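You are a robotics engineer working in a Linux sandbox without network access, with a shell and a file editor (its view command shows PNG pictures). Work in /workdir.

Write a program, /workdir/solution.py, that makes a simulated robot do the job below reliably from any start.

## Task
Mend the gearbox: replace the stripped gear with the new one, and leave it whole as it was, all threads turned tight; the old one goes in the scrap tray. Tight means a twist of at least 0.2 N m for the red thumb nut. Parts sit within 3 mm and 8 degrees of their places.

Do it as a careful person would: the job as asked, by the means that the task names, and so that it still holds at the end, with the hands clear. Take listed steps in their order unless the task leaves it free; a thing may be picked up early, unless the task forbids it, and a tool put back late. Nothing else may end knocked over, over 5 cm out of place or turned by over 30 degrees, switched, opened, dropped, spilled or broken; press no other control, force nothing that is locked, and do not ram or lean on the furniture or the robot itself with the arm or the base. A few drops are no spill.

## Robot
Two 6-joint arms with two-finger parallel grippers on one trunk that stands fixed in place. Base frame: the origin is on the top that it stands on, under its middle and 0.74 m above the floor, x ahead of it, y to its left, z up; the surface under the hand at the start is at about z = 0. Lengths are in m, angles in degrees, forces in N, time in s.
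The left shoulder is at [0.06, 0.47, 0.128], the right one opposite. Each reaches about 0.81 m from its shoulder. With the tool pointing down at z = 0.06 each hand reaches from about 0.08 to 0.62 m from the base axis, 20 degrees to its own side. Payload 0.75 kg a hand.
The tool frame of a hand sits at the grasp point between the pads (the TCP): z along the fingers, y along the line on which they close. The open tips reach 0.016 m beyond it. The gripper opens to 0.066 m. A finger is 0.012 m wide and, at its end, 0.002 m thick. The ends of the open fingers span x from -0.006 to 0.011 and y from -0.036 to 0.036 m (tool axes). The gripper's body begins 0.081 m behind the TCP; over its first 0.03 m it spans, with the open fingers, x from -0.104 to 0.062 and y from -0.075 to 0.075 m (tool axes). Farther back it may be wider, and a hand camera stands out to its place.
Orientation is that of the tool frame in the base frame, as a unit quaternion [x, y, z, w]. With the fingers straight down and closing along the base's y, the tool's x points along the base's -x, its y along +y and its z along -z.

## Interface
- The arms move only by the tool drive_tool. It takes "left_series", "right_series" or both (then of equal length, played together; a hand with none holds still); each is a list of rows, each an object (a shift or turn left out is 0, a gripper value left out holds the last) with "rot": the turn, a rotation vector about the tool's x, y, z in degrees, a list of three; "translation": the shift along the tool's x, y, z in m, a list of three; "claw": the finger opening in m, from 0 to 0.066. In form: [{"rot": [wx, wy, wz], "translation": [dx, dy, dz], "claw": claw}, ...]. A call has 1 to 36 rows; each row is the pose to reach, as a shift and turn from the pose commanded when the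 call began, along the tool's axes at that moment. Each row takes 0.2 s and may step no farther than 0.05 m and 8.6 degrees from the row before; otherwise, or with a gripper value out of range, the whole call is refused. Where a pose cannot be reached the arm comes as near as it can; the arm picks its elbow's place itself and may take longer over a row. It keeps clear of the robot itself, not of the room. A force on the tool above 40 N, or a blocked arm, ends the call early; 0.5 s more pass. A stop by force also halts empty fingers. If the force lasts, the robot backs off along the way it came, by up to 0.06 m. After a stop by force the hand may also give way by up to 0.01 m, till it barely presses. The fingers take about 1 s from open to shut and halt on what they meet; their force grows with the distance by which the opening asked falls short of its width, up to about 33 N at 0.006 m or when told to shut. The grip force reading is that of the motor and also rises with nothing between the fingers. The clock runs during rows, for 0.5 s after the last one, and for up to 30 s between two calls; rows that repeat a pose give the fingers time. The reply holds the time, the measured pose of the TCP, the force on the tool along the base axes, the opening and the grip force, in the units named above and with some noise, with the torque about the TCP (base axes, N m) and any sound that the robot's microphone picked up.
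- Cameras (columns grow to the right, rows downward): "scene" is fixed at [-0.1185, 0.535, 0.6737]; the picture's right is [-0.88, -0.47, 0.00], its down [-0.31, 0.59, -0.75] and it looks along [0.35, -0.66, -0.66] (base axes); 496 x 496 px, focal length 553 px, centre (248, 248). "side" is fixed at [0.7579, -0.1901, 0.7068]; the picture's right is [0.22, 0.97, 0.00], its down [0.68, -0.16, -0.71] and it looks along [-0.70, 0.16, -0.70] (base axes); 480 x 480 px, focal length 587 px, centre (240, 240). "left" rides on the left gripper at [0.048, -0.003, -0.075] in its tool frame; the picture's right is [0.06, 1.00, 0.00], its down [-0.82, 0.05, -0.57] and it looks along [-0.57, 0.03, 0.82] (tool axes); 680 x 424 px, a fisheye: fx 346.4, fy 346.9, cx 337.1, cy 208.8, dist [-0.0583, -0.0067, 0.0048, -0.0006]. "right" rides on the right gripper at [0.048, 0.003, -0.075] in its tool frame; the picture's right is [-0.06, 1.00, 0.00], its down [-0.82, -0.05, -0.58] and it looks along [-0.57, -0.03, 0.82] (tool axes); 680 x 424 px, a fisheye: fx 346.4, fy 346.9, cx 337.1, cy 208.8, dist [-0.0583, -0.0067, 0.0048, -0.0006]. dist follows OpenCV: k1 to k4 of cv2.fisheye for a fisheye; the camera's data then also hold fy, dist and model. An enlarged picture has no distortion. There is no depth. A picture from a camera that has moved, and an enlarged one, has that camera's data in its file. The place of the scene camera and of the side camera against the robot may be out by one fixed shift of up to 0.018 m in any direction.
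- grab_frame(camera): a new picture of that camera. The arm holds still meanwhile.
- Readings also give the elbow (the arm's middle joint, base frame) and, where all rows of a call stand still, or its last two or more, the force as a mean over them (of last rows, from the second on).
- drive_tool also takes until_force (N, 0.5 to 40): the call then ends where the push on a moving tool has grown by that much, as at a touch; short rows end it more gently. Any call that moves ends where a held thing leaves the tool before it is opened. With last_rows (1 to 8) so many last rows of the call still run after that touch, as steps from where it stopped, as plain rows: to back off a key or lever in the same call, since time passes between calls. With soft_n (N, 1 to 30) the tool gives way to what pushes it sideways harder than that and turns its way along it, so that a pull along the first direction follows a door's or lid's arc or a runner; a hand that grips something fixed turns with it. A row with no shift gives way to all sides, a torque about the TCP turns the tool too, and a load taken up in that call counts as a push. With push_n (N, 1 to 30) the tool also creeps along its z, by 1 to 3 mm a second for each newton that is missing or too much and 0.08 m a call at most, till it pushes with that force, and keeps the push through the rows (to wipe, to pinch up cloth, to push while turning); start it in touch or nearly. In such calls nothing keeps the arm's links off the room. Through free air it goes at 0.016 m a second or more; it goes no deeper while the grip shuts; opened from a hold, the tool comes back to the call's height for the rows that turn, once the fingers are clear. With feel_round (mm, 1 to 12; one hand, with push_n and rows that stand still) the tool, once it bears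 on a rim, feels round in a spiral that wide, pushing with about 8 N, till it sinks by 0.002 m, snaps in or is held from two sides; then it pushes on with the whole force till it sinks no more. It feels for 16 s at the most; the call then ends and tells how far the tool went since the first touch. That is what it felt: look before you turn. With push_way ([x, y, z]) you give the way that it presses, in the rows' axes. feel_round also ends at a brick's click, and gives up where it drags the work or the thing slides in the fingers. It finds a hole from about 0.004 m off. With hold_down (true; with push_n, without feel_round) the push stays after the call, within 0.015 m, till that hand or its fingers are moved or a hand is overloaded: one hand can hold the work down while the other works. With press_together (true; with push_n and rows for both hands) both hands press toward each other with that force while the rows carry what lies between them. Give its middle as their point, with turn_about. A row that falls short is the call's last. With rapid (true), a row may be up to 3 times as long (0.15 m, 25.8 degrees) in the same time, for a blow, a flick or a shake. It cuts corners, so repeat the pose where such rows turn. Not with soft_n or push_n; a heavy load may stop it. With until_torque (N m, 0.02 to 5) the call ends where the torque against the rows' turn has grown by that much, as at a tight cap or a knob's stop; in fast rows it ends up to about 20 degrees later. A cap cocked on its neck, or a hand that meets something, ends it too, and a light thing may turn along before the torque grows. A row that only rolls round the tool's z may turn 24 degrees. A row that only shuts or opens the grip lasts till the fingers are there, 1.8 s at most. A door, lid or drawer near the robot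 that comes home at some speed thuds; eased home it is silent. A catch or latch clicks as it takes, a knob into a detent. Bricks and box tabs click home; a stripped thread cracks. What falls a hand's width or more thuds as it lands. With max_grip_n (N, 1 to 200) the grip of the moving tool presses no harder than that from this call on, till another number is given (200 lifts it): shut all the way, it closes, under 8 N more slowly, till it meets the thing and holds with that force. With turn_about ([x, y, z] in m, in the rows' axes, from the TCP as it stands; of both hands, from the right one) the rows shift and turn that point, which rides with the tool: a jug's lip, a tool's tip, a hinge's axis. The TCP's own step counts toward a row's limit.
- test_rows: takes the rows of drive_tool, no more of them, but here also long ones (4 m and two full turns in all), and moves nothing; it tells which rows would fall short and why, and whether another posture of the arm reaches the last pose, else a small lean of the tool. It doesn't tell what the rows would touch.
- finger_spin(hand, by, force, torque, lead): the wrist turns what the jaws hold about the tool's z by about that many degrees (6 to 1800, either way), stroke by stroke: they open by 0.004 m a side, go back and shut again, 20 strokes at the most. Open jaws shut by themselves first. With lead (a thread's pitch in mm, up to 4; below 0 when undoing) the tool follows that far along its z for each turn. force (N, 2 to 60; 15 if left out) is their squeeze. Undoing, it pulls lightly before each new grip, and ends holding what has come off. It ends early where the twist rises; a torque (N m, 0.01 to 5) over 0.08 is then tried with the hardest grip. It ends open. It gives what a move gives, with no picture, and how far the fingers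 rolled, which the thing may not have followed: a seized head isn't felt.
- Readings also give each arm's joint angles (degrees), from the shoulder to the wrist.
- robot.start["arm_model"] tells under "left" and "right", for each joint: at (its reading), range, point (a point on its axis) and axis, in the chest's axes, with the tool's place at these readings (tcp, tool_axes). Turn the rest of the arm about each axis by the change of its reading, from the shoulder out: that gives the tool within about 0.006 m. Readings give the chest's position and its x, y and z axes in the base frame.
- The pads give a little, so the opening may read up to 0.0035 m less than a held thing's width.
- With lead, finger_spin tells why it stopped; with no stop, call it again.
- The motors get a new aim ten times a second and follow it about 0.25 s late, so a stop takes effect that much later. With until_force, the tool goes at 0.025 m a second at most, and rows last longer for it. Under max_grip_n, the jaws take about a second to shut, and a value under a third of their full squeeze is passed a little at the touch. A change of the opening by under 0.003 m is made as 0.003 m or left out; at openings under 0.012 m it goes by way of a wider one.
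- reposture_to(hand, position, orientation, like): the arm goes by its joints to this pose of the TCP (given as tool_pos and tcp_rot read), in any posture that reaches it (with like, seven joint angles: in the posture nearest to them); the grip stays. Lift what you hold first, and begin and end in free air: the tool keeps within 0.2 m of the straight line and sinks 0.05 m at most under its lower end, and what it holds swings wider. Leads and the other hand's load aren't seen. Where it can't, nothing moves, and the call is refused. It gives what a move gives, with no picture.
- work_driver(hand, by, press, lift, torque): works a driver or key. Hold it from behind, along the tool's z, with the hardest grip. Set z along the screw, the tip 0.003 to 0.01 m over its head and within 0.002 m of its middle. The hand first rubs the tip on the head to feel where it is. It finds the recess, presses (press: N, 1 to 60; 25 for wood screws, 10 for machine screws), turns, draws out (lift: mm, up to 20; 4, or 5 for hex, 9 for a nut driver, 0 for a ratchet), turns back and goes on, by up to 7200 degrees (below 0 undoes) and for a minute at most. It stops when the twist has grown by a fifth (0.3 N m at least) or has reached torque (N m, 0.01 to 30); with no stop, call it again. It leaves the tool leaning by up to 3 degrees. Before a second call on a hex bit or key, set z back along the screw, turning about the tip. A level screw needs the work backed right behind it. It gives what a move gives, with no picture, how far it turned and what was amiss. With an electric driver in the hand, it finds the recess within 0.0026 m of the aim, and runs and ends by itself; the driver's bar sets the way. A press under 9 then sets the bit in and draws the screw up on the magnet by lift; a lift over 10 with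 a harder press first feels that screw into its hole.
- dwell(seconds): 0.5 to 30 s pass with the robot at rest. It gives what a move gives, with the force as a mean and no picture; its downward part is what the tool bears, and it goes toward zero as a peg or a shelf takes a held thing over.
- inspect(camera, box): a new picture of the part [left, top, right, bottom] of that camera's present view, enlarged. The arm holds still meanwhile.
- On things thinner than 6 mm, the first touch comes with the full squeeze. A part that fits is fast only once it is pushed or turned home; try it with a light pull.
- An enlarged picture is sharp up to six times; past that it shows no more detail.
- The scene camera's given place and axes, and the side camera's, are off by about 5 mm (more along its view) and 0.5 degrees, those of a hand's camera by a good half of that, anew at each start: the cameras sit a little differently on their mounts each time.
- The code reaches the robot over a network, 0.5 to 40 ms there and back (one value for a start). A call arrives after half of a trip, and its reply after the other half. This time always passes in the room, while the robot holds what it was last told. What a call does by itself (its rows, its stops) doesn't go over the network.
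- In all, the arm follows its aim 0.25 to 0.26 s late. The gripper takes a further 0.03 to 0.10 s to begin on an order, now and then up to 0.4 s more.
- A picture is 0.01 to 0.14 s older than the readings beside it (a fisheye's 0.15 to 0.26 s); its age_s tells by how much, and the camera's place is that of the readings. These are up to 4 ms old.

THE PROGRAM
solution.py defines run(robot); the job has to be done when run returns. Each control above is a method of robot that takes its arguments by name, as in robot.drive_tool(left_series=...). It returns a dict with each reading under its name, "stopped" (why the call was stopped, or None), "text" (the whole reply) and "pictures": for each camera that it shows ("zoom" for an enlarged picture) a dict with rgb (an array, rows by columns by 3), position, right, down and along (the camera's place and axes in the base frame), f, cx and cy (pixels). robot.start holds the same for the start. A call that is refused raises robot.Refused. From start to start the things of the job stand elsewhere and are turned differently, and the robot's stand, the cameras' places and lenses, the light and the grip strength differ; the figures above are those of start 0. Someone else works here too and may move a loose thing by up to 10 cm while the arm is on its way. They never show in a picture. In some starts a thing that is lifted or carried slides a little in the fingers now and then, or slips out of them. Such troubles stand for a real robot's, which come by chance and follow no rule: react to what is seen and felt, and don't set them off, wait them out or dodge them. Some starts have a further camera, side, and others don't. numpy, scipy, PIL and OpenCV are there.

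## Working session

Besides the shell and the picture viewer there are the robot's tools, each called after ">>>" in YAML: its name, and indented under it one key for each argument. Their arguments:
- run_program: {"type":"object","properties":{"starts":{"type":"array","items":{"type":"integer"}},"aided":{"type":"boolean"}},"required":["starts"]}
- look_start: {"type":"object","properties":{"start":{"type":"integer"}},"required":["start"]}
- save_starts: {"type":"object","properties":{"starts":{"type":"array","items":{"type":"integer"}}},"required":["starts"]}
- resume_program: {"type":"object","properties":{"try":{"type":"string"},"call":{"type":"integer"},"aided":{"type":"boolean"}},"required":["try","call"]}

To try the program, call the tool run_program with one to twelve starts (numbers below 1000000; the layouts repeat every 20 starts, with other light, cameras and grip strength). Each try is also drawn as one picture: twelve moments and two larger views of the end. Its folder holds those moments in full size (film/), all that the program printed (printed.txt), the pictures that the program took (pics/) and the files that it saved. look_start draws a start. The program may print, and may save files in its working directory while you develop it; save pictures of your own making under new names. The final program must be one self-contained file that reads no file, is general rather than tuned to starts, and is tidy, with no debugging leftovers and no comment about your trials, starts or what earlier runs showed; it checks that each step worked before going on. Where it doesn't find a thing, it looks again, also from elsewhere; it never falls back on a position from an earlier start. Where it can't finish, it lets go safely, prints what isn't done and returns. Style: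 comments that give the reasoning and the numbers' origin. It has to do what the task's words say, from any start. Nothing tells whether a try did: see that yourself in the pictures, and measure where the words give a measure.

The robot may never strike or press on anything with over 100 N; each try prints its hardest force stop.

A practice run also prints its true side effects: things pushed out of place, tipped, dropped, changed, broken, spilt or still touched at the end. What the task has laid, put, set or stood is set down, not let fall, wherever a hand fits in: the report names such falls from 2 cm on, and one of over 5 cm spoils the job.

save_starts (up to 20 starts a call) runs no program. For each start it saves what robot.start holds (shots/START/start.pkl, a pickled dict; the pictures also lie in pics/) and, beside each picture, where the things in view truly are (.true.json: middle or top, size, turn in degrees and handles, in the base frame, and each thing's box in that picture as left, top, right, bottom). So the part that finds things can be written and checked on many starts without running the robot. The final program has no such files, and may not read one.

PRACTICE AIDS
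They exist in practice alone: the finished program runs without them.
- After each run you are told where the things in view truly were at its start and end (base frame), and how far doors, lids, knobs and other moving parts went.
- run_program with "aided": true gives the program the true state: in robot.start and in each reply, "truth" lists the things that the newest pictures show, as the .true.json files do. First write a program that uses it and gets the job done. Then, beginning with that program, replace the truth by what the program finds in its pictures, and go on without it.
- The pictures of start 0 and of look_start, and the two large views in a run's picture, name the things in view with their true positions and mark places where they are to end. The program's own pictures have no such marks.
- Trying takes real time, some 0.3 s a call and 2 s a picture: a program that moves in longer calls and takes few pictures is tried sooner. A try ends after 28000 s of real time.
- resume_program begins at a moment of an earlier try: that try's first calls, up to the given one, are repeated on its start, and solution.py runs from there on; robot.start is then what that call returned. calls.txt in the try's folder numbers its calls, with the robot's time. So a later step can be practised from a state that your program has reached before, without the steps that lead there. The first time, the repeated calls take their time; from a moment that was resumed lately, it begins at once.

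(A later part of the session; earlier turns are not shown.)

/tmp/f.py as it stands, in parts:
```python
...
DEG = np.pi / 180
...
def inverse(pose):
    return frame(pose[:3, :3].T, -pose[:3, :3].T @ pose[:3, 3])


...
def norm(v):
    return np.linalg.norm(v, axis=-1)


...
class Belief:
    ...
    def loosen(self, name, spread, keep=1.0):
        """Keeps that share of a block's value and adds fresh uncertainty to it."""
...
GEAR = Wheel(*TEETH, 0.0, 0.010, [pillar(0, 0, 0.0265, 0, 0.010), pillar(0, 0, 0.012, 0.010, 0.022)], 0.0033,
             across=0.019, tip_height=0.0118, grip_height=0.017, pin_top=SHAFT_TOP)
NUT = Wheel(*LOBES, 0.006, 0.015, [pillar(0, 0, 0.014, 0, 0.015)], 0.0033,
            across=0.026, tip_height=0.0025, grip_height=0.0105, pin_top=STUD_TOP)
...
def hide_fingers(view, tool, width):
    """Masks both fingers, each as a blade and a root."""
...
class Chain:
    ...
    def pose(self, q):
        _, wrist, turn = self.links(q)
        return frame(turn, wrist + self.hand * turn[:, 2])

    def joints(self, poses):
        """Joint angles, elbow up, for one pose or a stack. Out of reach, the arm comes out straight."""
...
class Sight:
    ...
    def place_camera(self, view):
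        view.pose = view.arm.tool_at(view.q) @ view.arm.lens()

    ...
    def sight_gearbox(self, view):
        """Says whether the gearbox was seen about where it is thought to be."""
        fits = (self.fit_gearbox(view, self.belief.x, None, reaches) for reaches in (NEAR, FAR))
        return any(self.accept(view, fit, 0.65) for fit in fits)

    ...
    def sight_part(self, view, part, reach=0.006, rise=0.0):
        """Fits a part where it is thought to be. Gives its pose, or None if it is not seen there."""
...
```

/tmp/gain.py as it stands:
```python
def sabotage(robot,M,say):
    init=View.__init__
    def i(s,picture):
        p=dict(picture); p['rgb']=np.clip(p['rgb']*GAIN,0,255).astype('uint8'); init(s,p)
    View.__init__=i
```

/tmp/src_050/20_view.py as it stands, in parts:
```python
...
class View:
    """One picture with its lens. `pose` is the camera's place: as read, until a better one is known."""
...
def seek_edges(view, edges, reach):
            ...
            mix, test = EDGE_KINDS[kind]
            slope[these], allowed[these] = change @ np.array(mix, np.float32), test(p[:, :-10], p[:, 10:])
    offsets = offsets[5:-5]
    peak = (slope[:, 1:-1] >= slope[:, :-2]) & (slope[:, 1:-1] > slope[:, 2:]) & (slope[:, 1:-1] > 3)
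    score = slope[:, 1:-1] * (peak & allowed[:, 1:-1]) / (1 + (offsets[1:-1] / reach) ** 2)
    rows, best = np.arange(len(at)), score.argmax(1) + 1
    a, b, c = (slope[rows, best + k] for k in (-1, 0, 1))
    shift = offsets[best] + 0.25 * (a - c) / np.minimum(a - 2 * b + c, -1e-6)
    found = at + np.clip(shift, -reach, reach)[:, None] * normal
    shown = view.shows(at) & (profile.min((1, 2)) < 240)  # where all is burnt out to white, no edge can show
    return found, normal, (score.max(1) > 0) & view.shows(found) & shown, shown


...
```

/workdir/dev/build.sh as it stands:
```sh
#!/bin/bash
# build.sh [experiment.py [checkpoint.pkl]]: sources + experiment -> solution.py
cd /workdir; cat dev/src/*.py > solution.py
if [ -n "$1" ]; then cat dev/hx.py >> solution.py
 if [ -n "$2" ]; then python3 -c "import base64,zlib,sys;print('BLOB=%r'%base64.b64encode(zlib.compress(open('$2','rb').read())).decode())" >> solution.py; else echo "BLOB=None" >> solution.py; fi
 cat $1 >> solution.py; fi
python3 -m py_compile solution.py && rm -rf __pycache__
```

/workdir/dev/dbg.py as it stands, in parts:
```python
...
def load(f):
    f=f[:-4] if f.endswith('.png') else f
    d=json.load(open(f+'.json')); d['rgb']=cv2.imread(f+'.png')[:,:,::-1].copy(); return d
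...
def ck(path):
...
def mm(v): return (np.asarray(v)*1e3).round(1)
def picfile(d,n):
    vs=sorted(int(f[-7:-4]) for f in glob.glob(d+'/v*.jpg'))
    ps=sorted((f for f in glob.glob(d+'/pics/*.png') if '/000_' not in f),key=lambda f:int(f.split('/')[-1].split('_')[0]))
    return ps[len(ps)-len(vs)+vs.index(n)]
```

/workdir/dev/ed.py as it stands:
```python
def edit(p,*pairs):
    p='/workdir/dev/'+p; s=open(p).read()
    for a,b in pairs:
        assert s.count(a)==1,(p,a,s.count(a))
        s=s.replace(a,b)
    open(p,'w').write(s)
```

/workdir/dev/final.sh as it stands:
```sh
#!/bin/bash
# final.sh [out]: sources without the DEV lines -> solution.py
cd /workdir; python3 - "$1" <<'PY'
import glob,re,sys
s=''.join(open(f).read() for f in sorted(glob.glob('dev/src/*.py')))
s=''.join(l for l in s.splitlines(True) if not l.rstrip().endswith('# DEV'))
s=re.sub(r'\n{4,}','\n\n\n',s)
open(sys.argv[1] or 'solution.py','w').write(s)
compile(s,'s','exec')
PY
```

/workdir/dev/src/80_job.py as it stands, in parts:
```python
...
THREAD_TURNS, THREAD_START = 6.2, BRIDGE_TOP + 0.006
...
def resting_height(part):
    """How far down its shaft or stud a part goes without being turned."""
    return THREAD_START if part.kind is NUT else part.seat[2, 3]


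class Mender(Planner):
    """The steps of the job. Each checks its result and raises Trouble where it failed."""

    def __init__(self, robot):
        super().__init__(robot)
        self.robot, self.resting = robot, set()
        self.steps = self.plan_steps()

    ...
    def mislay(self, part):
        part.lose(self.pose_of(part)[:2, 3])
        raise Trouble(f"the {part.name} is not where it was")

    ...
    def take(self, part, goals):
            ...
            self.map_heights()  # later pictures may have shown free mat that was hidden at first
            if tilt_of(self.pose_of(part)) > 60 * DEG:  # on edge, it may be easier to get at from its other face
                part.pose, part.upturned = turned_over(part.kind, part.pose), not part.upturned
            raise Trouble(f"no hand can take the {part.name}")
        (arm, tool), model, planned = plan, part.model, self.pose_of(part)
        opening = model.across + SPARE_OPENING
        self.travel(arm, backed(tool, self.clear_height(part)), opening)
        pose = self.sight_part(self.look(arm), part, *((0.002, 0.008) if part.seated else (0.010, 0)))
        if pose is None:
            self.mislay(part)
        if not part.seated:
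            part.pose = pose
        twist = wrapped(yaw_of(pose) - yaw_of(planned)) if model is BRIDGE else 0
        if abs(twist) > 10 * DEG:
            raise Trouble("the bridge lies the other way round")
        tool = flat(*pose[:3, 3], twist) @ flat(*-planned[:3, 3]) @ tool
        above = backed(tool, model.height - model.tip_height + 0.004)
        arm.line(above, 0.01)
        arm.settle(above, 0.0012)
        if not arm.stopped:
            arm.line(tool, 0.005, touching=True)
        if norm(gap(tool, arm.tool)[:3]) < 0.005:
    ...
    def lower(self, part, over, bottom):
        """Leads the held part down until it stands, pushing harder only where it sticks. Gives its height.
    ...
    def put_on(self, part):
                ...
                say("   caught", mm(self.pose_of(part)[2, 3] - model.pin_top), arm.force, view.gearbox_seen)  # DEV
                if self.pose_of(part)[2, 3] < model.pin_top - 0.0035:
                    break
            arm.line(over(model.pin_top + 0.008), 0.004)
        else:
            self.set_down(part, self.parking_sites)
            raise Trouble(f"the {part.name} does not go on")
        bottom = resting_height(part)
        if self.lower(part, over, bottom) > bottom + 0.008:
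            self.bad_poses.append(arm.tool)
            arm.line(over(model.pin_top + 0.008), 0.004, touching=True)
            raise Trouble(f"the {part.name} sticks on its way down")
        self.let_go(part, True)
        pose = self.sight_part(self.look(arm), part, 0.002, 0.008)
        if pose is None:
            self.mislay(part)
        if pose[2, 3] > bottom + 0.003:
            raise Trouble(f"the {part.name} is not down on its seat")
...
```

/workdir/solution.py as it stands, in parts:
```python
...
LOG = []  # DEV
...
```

View /tmp/m.png

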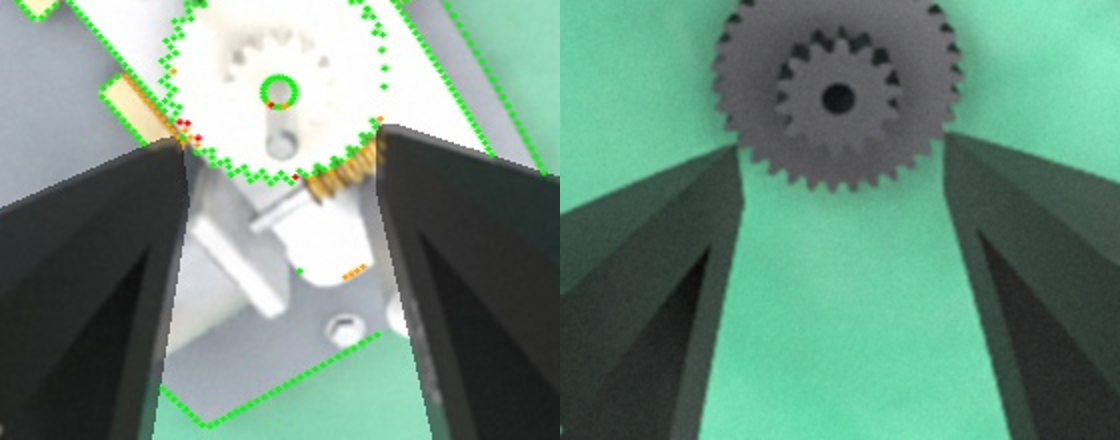

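```bash
cd /workdir; for d in runs/056_start333 runs/056_start368 runs/056_start372 runs/056_start312 $(ls -d runs/0[34]*_start15 runs/04*_start51 runs/047_start131); do [ -f $d/log.txt ] && echo "$d: $(grep -h 'part new gear\|part output gear' $d/log.txt | sed -E 's/.*part (.)[a-z]* gear ([0-9.]+).*z (.*)/\1\2(\3)/' | head -12 | tr '\n' ' ')"; done; grep -n "resting_height\|0\.003" dev/src/80_job.py | grep -n "pose\[2"
```

```text
runs/056_start333: o0.74(42.2) o0.85(1.2) n0.68(1.9) n0.84(23.1) n0.76(22.9) n0.85(23.0) n0.74(24.2) n0.81(23.1) n0.73(23.8) n0.81(24.1) n0.76(24.8) n0.86(22.7) 
runs/056_start368: o0.73(42.2) o0.99(1.0) n0.92(0.1) n0.75(20.8) n0.89(20.0) o0.92(0.8) o0.78(42.1) 
runs/056_start372: o0.85(42.6) o0.98(1.8) n0.98(1.3) n0.51(21.1) n0.65(20.4) o1.0(2.0) o0.77(42.2) 
runs/056_start312: o0.85(41.9) o0.97(1.4) n0.99(0.4) n0.82(19.7) o0.16(1.5) o0.96(1.6) o0.87(42.4) 
runs/043_start51: o0.78(42.1) o0.98(0.2) n0.94(0.9) n0.37(21.3) n0.76(20.1) o0.97(-0.2) o0.82(42.3) 
runs/047_start131: o0.82(42.4) o0.97(-0.0) n0.97(0.6) n0.5(28.8) n0.52(31.8) n0.93(8.1) n0.43(-0.1) 
runs/048_start15: o0.6(47.4) o0.79(2.0) 
runs/048_start51: 
runs/049_start15: o0.86(42.3) o0.89(0.2) n0.55(1.9) 
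runs/049_start51: o0.76(42.6) o0.96(0.3) n0.93(1.2) n0.56(28.1) n0.49(31.7) n0.76(21.3) o0.96(0.2) o0.8(42.5) 
2:220:        if tilt_of(part.pose) < DEG and part.pose[2, 3] < 0.003:
3:234:                part.seated = pose is not None and pose[2, 3] < resting_height(part) + 0.003
15:445:        if pose[2, 3] > bottom + 0.003:
18:523:            if pose is not None and pose[2, 3] < THREAD_START - 0.003:
19:537:        if twist is None or pose is None or pose[2, 3] > BRIDGE_TOP + 0.003:
```

```bash
cd /workdir; cat dev/dbg.py | head -40; ls runs/056_start333 | grep -v "^v" | tr '\n' ' '; ls runs/056_start333/pics | grep png | sed -n '30,48p' | tr '\n' ' '; ls runs/056_start333 | grep "^v" | sed -n '26,44p' | tr '\n' ' '
```

```text
import json,glob,pickle,sys,time
def _src(*names):
    import glob
    return ''.join(open(f).read() for f in sorted(glob.glob(__import__('os').environ.get('SRC','/workdir/dev/src')+'/*.py')) if not names or any(n in f for n in names))
exec(_src())
np.set_printoptions(precision=4,suppress=True,linewidth=200)
def load(f):
    f=f[:-4] if f.endswith('.png') else f
    d=json.load(open(f+'.json')); d['rgb']=cv2.imread(f+'.png')[:,:,::-1].copy(); return d
def draw(view,fit,scale=2,crop=None,gamma=0.7):
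    im=(255*(np.clip(view.rgb[:,:,::-1],0,255)/255)**gamma).astype('uint8'); im[view.free==0]//=2
    im=cv2.resize(im,None,fx=scale,fy=scale,interpolation=cv2.INTER_CUBIC)
    for f in (fit if isinstance(fit,list) else [fit]):
        if f is None or not hasattr(f,'debug'): continue
        for a,v,s,m in zip(*f.debug):
            if s: cv2.circle(im,tuple(((a+.5)*scale*16-8).astype(int)),16,(0,255,0) if v and abs(m)<1.0 else (0,160,255) if v else (0,0,255),-1,cv2.LINE_AA,4)
    if crop: im=im[max(0,int(crop[1]*scale)):int(crop[3]*scale),max(0,int(crop[0]*scale)):int(crop[2]*scale)]
    return np.ascontiguousarray(im)
def montage(ims,cols,out='/tmp/m.png',labels=None):
    h=max(i.shape[0] for i in ims); w=max(i.shape[1] for i in ims)
    ims=[np.pad(i,((0,h-i.shape[0]),(0,w-i.shape[1]),(0,0))) for i in ims]
    for i,l in zip(ims,labels or []): cv2.putText(i,str(l),(5,15),0,0.5,(0,255,255),1)
    while len(ims)%cols: ims.append(ims[0]*0)
    cv2.imwrite(out,np.vstack([np.hstack(ims[i:i+cols]) for i in range(0,len(ims),cols)]))
def ck(path):
    import io
    st=pickle.load(open('/workdir/shots/%d/start.pkl'%(int(path.split('start')[1].split('/')[0])%20),'rb'))
    class U(pickle.Unpickler):
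        def persistent_load(s,p): return None if p in('robot','n:','reply') else globals()[p[2:]]
    M=U(open(path,'rb')).load()[1]
    for p in M.parts:
        if 'model' in p.__dict__: p.kind=p.__dict__.pop('model'); p.upturned=False
    return M
def moves(d):
    L=pickle.load(open(d+'/moves.pkl','rb'))
    ns=[int(l.split()[0]) for l in open(d+'/calls.txt') if 'drive_tool' in l][-len(L):]
    return dict(zip(ns,L))
def say(*a): print(*a)
def mm(v): return (np.asarray(v)*1e3).round(1)
def picfile(d,n):
calls.txt ck_01.pkl ck_02.pkl ck_03.pkl ck_04.pkl ck_05.pkl ck_06.pkl ck_07.pkl ck_08.pkl ck_09.pkl ck_10.pkl ck_11.pkl ck_12.pkl ck_13.pkl ck_14.pkl film film.png log.txt map.png moves.pkl pics printed.txt solution.py 232_right.png 241_right.png 250_right.png 254_right.png 264_right.png 272_right.png 277_left.png 288_left.png 297_left.png 302_right.png 309_right.png 322_right.png 326_right.png 337_right.png 346_right.png 350_right.png 360_right.png 371_right.png 376_right.png v195.jpg v204.jpg v212.jpg v216.jpg v225.jpg v233.jpg v238.jpg v248.jpg v256.jpg v261.jpg v268.jpg v280.jpg v284.jpg v294.jpg v303.jpg v307.jpg v316.jpg v327.jpg v331.jpg 
```

```bash
cd /workdir; sed -n '40,70p' dev/dbg.py; grep -n "grab_frame" runs/056_start333/calls.txt | sed -n '30,42p' | tr '\n' ' '
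```

```text
def picfile(d,n):
    vs=sorted(int(f[-7:-4]) for f in glob.glob(d+'/v*.jpg'))
    ps=sorted((f for f in glob.glob(d+'/pics/*.png') if '/000_' not in f),key=lambda f:int(f.split('/')[-1].split('_')[0]))
    return ps[len(ps)-len(vs)+vs.index(n)]
225:225 479.7 s grab_frame 233:233 490.7 s grab_frame 238:238 502.6 s grab_frame 248:248 523.7 s grab_frame 256:256 538.4 s grab_frame 261:261 548.0 s grab_frame 268:268 559.8 s grab_frame 280:280 582.7 s grab_frame 284:284 586.5 s grab_frame 294:294 603.1 s grab_frame 303:303 619.0 s grab_frame 307:307 622.4 s grab_frame 316:316 637.6 s grab_frame 
```

```bash
cd /workdir; export OMP_NUM_THREADS=1 OPENBLAS_NUM_THREADS=1; rm -rf /tmp/srcb; cp -r dev/src /tmp/srcb; python3 - <<'E'
p='/tmp/srcb/20_view.py'; s=open(p).read()
s=s.replace('''    found = at + np.clip(shift''','''    burnt = np.clip((profile.min(-1) - LO) / (HI - LO), 0, 1)
    shift += BLOOM * (burnt[rows, best + 10 - IN] - burnt[rows, best + IN])
    found = at + np.clip(shift''')
open(p,'w').write(s)
E
cat > dev/bloom.py <<'E'
import os,re,copy
os.environ['SRC']='/tmp/srcb'
exec(open('/workdir/dev/dbg.py').read())
cv2.setNumThreads(1)
say=lambda *a:None
def mk(M,f,gain):
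    p=load(f); p['rgb']=np.clip(p['rgb']*gain,0,255).astype('uint8'); v=View(p); a=M.arms[0 if 'left' in f else 1]
    q=a.chain.joints(v.pose@inverse(a.mount))
    keep=np.exp(-norm(q-a.q)/(40*DEG)); M.belief.loosen((a.side,'local'),a.LOCAL*np.sqrt(1-keep**2),keep)
    v.arm,v.width=a,0.031; v.q=a.q=q; M.place_camera(v); hide_fingers(v,a.tool,0.031); v.gearbox_seen=M.sight_gearbox(v); return v
def one(d,gain):
    L=open(d+'/log.txt').read().split('CK 07')[1]
    ns=[(int(a),float(z)) for a,z in re.findall(r'\[(\d+) \d+\]    part new gear .* z (\S+)',L)]
    out=[]
    M=ck(d+'/ck_07.pkl'); v=mk(M,picfile(d,ns[0][0]),gain); p=M.sight_part(v,M.new,0.01); out.append('%.2f/%4.1f'%(v.fits[-1].share,mm(p[2,3]) if p is not None else 99))
    if len(ns)>1:
        M.new.seated=True; v=mk(M,picfile(d,ns[1][0]),gain); g=v.fits[-1].share; p=M.sight_part(v,M.new,0.002,0.008); out.append('%.2f/%4.1f g%.2f'%(v.fits[-1].share,mm(p[2,3])-20 if p is not None else 99,g))
    return ' '.join(out)
LO,HI,IN=245,252,int(sys.argv[1])
for d,gain in [('049_start15',1.12),('049_start15',1),('056_start333',1),('056_start368',1),('043_start51',1),('047_start131',1),('056_start372',1),('056_start358',1),('056_start320',1),('056_start329',1),('056_start325',1),('056_start363',1),('049_start104',1),('049_start32',1)]:
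    r=[]
    for BLOOM in map(float,sys.argv[2].split(',')): r.append(one('/workdir/runs/'+d,gain))
    print(d[9:].ljust(4),' | '.join(r),flush=True)
E
timeout 550 python3 dev/bloom.py 0 0,0.4,0.8 2>&1 | tail -16
```

```text
15   0.33/99.0 | 0.33/99.0 | 0.33/99.0
15   0.32/99.0 | 0.32/99.0 | 0.32/99.0
333  0.69/ 2.1 0.84/ 3.0 g0.90 | 0.80/ 1.5 0.87/ 2.3 g0.91 | 0.91/ 0.8 0.87/ 1.6 g0.92
368  0.91/-0.3 0.74/99.0 g0.74 | 0.99/-0.7 0.76/99.0 g0.75 | 0.98/-1.0 0.74/99.0 g0.75
51   0.95/ 0.6 0.37/99.0 g0.90 | 0.99/-0.1 0.38/99.0 g0.88 | 0.98/-0.7 0.38/99.0 g0.87
131  0.94/ 0.4 0.50/99.0 g0.89 | 0.98/-0.4 0.44/99.0 g0.90 | 0.98/-1.1 0.38/99.0 g0.82
372  0.98/ 0.8 0.51/99.0 g0.91 | 0.98/ 0.8 0.51/99.0 g0.91 | 0.98/ 0.8 0.51/99.0 g0.91
358  0.92/ 0.4 0.88/ 0.7 g0.96 | 0.96/-0.0 0.89/ 0.7 g0.96 | 0.96/-0.4 0.88/ 0.7 g0.96
320  0.84/ 1.2 0.84/ 1.1 g0.92 | 0.84/ 1.2 0.86/ 1.0 g0.92 | 0.84/ 1.2 0.86/ 0.9 g0.92
329  0.87/ 1.1 0.87/ 0.0 g0.92 | 0.86/ 1.0 0.87/ 0.0 g0.92 | 0.86/ 0.9 0.87/ 0.0 g0.92
325  0.96/-0.8 0.89/ 2.3 g0.84 | 0.96/-0.8 0.89/ 2.3 g0.84 | 0.96/-0.8 0.89/ 2.3 g0.84
363  0.91/ 0.3 0.90/-0.2 g0.98 | 0.91/ 0.3 0.90/-0.3 g0.98 | 0.91/ 0.3 0.89/-0.3 g0.98
104  0.97/ 0.5 0.88/-0.2 g0.91 | 0.97/ 0.5 0.88/-0.2 g0.91 | 0.97/ 0.5 0.88/-0.2 g0.91
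32   0.90/ 1.0 0.54/99.0 g0.96 | 0.90/ 1.0 0.54/99.0 g0.96 | 0.90/ 1.0 0.54/99.0 g0.96
```

```bash
cd /workdir/dev; export OMP_NUM_THREADS=1 OPENBLAS_NUM_THREADS=1; rm -rf /tmp/src_056; cp -r src /tmp/src_056; python3 - <<'E'
exec(open('ed.py').read())
edit('src/20_view.py',
('''    found = at + np.clip(shift''','''    # White that is burnt out spreads by about 0.7 px, so the true edge lies that much nearer to it.
    burnt = np.interp(profile.min(-1), (245, 252), (0, 1))
    shift += 0.7 * (burnt[rows, best + 10] - burnt[rows, best])
    found = at + np.clip(shift'''))
edit('src/80_job.py',
('''    return THREAD_START if part.kind is NUT else part.seat[2, 3]
''','''    return THREAD_START if part.kind is NUT else part.seat[2, 3]


def looks_down(part, pose):
    """Whether a pictured part is at its resting height.

    A gear that is not stands on its neighbour, 11 mm too high, while glare can make a white one look 4 mm higher.
    """
    return pose[2, 3] < resting_height(part) + (0.0055 if part.kind is GEAR else 0.003)
'''),
('''pose is not None and pose[2, 3] < resting_height(part) + 0.003''','''pose is not None and looks_down(part, pose)'''),
('''        if self.lower(part, over, bottom) > bottom + 0.008:
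''','''        lacking = self.lower(part, over, bottom) - bottom
        if lacking > 0.008:
'''),
('''        if pose is None:
            self.mislay(part)
        if pose[2, 3] > bottom + 0.003:
            raise''','''        if pose is None:
            # A white gear may not show on the white case. If it was felt to land on its seat, that is proof enough.
            if part.colour is not is_pale or lacking > 0.003:
                self.mislay(part)
        elif not looks_down(part, pose):
            raise'''))
E
./final.sh /tmp/f.py; awk 'length>120' /tmp/f.py | wc -l
S="15 51 131 333 358 320 368 104 11 32 48 389"
(SRC=/tmp/src_056 TAG=old timeout 500 python3 disc.py 1 $S > /tmp/d_old.txt 2>&1 &) ; timeout 500 python3 disc.py 1 $S > /tmp/d_new.txt 2>&1; sleep 8; paste -d'\n' /tmp/d_old.txt /tmp/d_new.txt | cut -c1-130
```

```text
0
15 1.0 fingers 12 shares [0.95, 0.97, 0.96, 1.0, 0.98, 0.99] tray [212. 335.] new [ 328. -242.] bare 958
15 1.0 fingers 12 shares [0.95, 0.97, 0.97, 0.99, 0.98, 0.98] tray [212. 335.] new [ 328. -242.] bare 958
51 1.0 fingers 12 shares [0.95, 0.96, 0.92, 1.0, 0.99, 0.93] tray [ 90. 230.] new [ 180. -278.] bare 695
51 1.0 fingers 12 shares [0.95, 0.97, 0.91, 0.99, 0.99, 0.94] tray [ 90. 230.] new [ 180. -278.] bare 695
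131 1.0 fingers 11 shares [1.0, 0.98, 0.97, 0.94, 0.99, 1.0] tray [ 90. 232.] new [ 182. -278.] bare 687
131 1.0 fingers 11 shares [1.0, 0.98, 0.95, 0.92, 1.0, 1.0] tray [ 90. 232.] new [ 180. -278.] bare 687
333 1.0 fingers 12 shares [0.9, 0.95, 0.98, 0.92, 0.89, 0.91] tray [285. 210.] new [ 328. -238.] bare 1044
333 1.0 fingers 12 shares [0.9, 0.95, 0.98, 0.91, 0.91, 0.9] tray [285. 210.] new [ 325. -238.] bare 1044
358 1.0 fingers 12 shares [0.91, 0.89, 0.87, 0.93, 1.0, 0.98] tray [282. 250.] new [ 210. -158.] bare 895
358 1.0 fingers 12 shares [0.89, 0.9, 0.88, 0.93, 1.0, 0.99] tray [280. 252.] new [ 210. -158.] bare 894
320 1.0 fingers 12 shares [0.94, 0.97, 0.96, 0.93, 0.94, 0.92] tray [232. 210.] new [ 280. -280.] bare 829
320 1.0 fingers 12 shares [0.94, 0.99, 0.97, 0.92, 0.95, 0.93] tray [232. 210.] new [ 280. -280.] bare 830
368 1.0 fingers 12 shares [1.0, 0.93, 0.96, 0.91, 0.96, 0.96] tray [160. 245.] new [ 28. -92.] bare 657
368 1.0 fingers 12 shares [0.98, 0.98, 0.95, 0.9, 0.94, 0.97] tray [160. 245.] new [ 28. -92.] bare 656
104 1.0 fingers 12 shares [0.94, 0.92, 0.96, 1.0, 0.97, 0.9] tray [330. 215.] new [ 300. -182.] bare 995
104 1.0 fingers 12 shares [0.94, 0.92, 0.96, 0.99, 0.97, 0.87] tray [330. 215.] new [ 300. -182.] bare 995
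Traceback (most recent call last):
Traceback (most recent call last):
  File "/workdir/dev/disc.py", line 32, in <module>
  File "/workdir/dev/disc.py", line 32, in <module>
    for g in gains: print(s,g,one(s,rs[s],g),flush=True)
KeyError: 11
KeyError: 11
```

```bash
cd /workdir/dev; (echo GAIN=1.12; cat /tmp/gain.py full.py) > /tmp/gainfull.py; ./build.sh /tmp/gainfull.py
```

```text
(no output)
```

>>> run_program:
  starts: [15,333,131,368]
  aided: false

```text
start 15: the program ran to its end; ended at 962 s after 489 calls; force stops 0; side effects: none; picture: runs/057_start15/film.png
truly, at the start (base frame, m): new gear middle [0.326, -0.243, 0.011], turned 85.0 degrees; middle gear middle [0.3, 0.048, 0.042], turned -90.0 degrees; output gear middle [0.3, 0.012, 0.053], turned -90.0 degrees; bearing bridge middle [0.3, 0.05, 0.07], turned -90.0 degrees; red thumb nut middle [0.3, 0.134, 0.081], turned -90.0 degrees; red thumb nut middle [0.3, -0.034, 0.081], turned -90.0 degrees; stripped gear middle [0.3, 0.084, 0.031], turned -90.0 degrees; scrap tray top [0.218, 0.332, 0.004], turned -59.0 degrees; leaflet middle [0.531, 0.028, 0.133], turned -91.0 degrees; gearbox case middle [0.331, 0.05, 0.05], turned -90.0 degrees; scrap tray middle [0.218, 0.332, 0.015], turned -59.0 degrees
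truly, at the end (base frame, m): new gear middle [0.3, 0.084, 0.031], turned -68.0 degrees; middle gear middle [0.3, 0.048, 0.042], turned -99.0 degrees; output gear middle [0.3, 0.012, 0.053], turned -91.0 degrees; bearing bridge middle [0.3, 0.05, 0.069], turned -91.0 degrees; red thumb nut middle [0.301, 0.134, 0.081], turned -179.0 degrees; red thumb nut middle [0.299, -0.034, 0.081], turned -100.0 degrees; stripped gear middle [0.22, 0.33, 0.015], turned -76.0 degrees; scrap tray top [0.218, 0.332, 0.004], turned -59.0 degrees; scrap tray middle [0.218, 0.332, 0.015], turned -59.0 degrees; hex bolt middle [0.519, -0.53, 0.009], turned -87.0 degrees; hex bolt middle [0.537, -0.467, 0.009], turned -90.0 degrees; parts bin middle [0.55, -0.5, 0.043], turned -88.0 degrees; limit switch middle [0.478, 0.645, 0.013], turned -90.0 degrees; hex bolt middle [0.56, -0.466, 0.009], turned -86.0 degrees; parts bin middle [0.55, 0.6, 0.043], turned -92.0 degrees; hex bolt middle [0.626, -0.464, 0.009], turned -89.0 degrees
DONE
cpu 54

start 333: the program ran to its end; ended at 972 s after 485 calls; force stops 0; side effects: none; picture: runs/057_start333/film.png
truly, at the start (base frame, m): new gear middle [0.326, -0.234, 0.011], turned -116.0 degrees; middle gear middle [0.35, -0.052, 0.042], turned -90.0 degrees; output gear middle [0.35, -0.088, 0.053], turned -90.0 degrees; bearing bridge middle [0.35, -0.05, 0.07], turned -90.0 degrees; red thumb nut middle [0.35, 0.034, 0.081], turned -90.0 degrees; red thumb nut middle [0.35, -0.134, 0.081], turned -90.0 degrees; stripped gear middle [0.35, -0.016, 0.031], turned -90.0 degrees; scrap tray top [0.276, 0.212, 0.004], turned -87.0 degrees; gearbox case middle [0.381, -0.05, 0.05], turned -90.0 degrees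; scrap tray middle [0.276, 0.212, 0.015], turned -87.0 degrees; leaflet middle [0.583, 0.023, 0.133], turned -89.0 degrees
truly, at the end (base frame, m): new gear middle [0.35, -0.016, 0.031], turned -105.0 degrees; middle gear middle [0.35, -0.052, 0.042], turned -98.0 degrees; output gear middle [0.35, -0.088, 0.053], turned -91.0 degrees; bearing bridge middle [0.35, -0.051, 0.069], turned -91.0 degrees; red thumb nut middle [0.351, 0.034, 0.081], turned -120.0 degrees; red thumb nut middle [0.349, -0.134, 0.081], turned -133.0 degrees; stripped gear middle [0.276, 0.211, 0.015], turned 135.0 degrees; scrap tray top [0.276, 0.212, 0.004], turned -87.0 degrees; scrap tray middle [0.276, 0.212, 0.015], turned -87.0 degrees; limit switch middle [0.528, 0.545, 0.013], turned -90.0 degrees; hex bolt middle [0.587, -0.567, 0.009], turned -90.0 degrees; parts bin middle [0.6, 0.5, 0.043], turned -92.0 degrees; hex bolt middle [0.569, -0.63, 0.009], turned -87.0 degrees; hex bolt middle [0.61, -0.566, 0.009], turned -86.0 degrees; parts bin middle [0.6, -0.6, 0.043], turned -88.0 degrees
DONE
cpu 51

start 131: the program ran to its end; ended at 1509 s after 578 calls; force stops 0; side effects: none; picture: runs/057_start131/film.png
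truly, at the start (base frame, m): new gear middle [0.183, -0.276, 0.011], turned -41.0 degrees; middle gear middle [0.15, -0.052, 0.042], turned -90.0 degrees; output gear middle [0.15, -0.088, 0.053], turned -90.0 degrees; bearing bridge middle [0.15, -0.05, 0.07], turned -90.0 degrees; red thumb nut middle [0.15, 0.034, 0.081], turned -90.0 degrees; red thumb nut middle [0.15, -0.134, 0.081], turned -90.0 degrees; stripped gear middle [0.15, -0.016, 0.031], turned -90.0 degrees; scrap tray top [0.094, 0.231, 0.004], turned -59.0 degrees; leaflet middle [0.386, 0.005, 0.133], turned -93.0 degrees; gearbox case middle [0.181, -0.05, 0.05], turned -90.0 degrees; scrap tray middle [0.094, 0.231, 0.015], turned -59.0 degrees
truly, at the end (base frame, m): new gear middle [0.15, -0.016, 0.031], turned -76.0 degrees; middle gear middle [0.15, -0.052, 0.042], turned -99.0 degrees; output gear middle [0.15, -0.088, 0.053], turned -93.0 degrees; bearing bridge middle [0.15, -0.05, 0.069], turned -91.0 degrees; red thumb nut middle [0.151, 0.034, 0.081], turned -121.0 degrees; red thumb nut middle [0.149, -0.134, 0.081], turned -112.0 degrees; stripped gear middle [0.093, 0.229, 0.015], turned -150.0 degrees; scrap tray top [0.094, 0.231, 0.004], turned -59.0 degrees; parts bin middle [0.4, 0.5, 0.043], turned -92.0 degrees; parts bin middle [0.4, -0.6, 0.043], turned -88.0 degrees; hex bolt middle [0.369, -0.63, 0.009], turned -87.0 degrees; scrap tray middle [0.094, 0.231, 0.015], turned -59.0 degrees
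[292] TROUBLE the new gear is not where it was
DONE
cpu 96

start 368: the program ran to its end; ended at 1444 s after 564 calls; force stops 0; side effects: none; picture: runs/057_start368/film.png
truly, at the start (base frame, m): new gear middle [0.032, -0.095, 0.011], turned -27.0 degrees; middle gear middle [0.15, -0.052, 0.042], turned -90.0 degrees; output gear middle [0.15, -0.088, 0.053], turned -90.0 degrees; bearing bridge middle [0.15, -0.05, 0.07], turned -90.0 degrees; red thumb nut middle [0.15, 0.034, 0.081], turned -90.0 degrees; red thumb nut middle [0.15, -0.134, 0.081], turned -90.0 degrees; stripped gear middle [0.15, -0.016, 0.031], turned -90.0 degrees; scrap tray top [0.159, 0.248, 0.004], turned -125.0 degrees; leaflet middle [0.377, -0.105, 0.133], turned -90.0 degrees; scrap tray middle [0.159, 0.248, 0.015], turned -125.0 degrees; gearbox case middle [0.181, -0.05, 0.05], turned -90.0 degrees; parts bin middle [0.4, 0.5, 0.043], turned -92.0 degrees
truly, at the end (base frame, m): new gear middle [0.15, -0.016, 0.031], turned 10.0 degrees; middle gear middle [0.15, -0.052, 0.042], turned -76.0 degrees; output gear middle [0.149, -0.088, 0.053], turned -98.0 degrees; bearing bridge middle [0.15, -0.05, 0.069], turned -91.0 degrees; red thumb nut middle [0.151, 0.034, 0.081], turned 97.0 degrees; red thumb nut middle [0.149, -0.134, 0.081], turned -102.0 degrees; stripped gear middle [0.158, 0.245, 0.015], turned -52.0 degrees; scrap tray top [0.159, 0.248, 0.004], turned -125.0 degrees; parts bin middle [0.4, 0.5, 0.043], turned -92.0 degrees; hex bolt middle [0.387, -0.566, 0.009], turned -90.0 degrees; parts bin middle [0.4, -0.6, 0.043], turned -88.0 degrees; scrap tray middle [0.159, 0.248, 0.015], turned -125.0 degrees; hex bolt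 middle [0.369, -0.63, 0.009], turned -87.0 degrees; leaflet middle [0.377, -0.105, 0.133], turned -90.0 degrees
DONE
cpu 75
```

```bash
cd /workdir; awk '/CK 07/{f=1} /CK 08/{f=0} f' runs/057_start131/log.txt | grep -v "twist\|  v[0-9]" | head -40 | cut -c1-120
```

```text
[287 771] CK 07 call 287 t 771.4
[287 771] take new gear None
[292 783]    part new gear 0.04 [-2.8 -4.8  0.1] z 0.1
[292 783] TROUBLE the new gear is not where it was
[292 783] search new gear None
[303 804]    fallen 0.6 0.38 59 [213.6   2.3  42.1] tilt 159
[308 828]    fallen 0.31 0.44 65 [223.5  27.5  62.7] tilt 156
[316 855]    fallen 0.96 0.98 160 [  92.3 -240.4   10.9] tilt 1
[320 869]    fallen 0.96 0.96 171 [  92.3 -239.4   11. ] tilt 0
[324 882]    fallen 0.96 0.94 177 [  92.4 -239.7   11.2] tilt 0
[324 882] take new gear None
[328 897]    part new gear 1.0 [ 0.2  0.  -0.3] z -0.3
[332 904] put_on new gear right
[336 910]    load new gear 0.87 [ 0.4  1.  -0.8] tilt 0.4 w 19.5 1
[339 916]    caught -11.1 [0.6 3.  4. ] True
[341 921]    lowered 0.5 [ 0.  -1.3  8.4]
[345 926]    part new gear 0.46 [ 2.6 -1.4  4. ] z 24.0
```

```bash
cd /workdir; dev/final.sh; awk 'length>120' solution.py | wc -l; grep -c "DEV\|say(\|LOG\|open(\|\.fits\|debug" solution.py; cp solution.py /tmp/final_058.py; rm -rf /tmp/src_058; cp -r dev/src /tmp/src_058; md5sum solution.py
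```

```text
0
0
b7facf8486bfb34d6a14ec6c94ef79bb  solution.py
```

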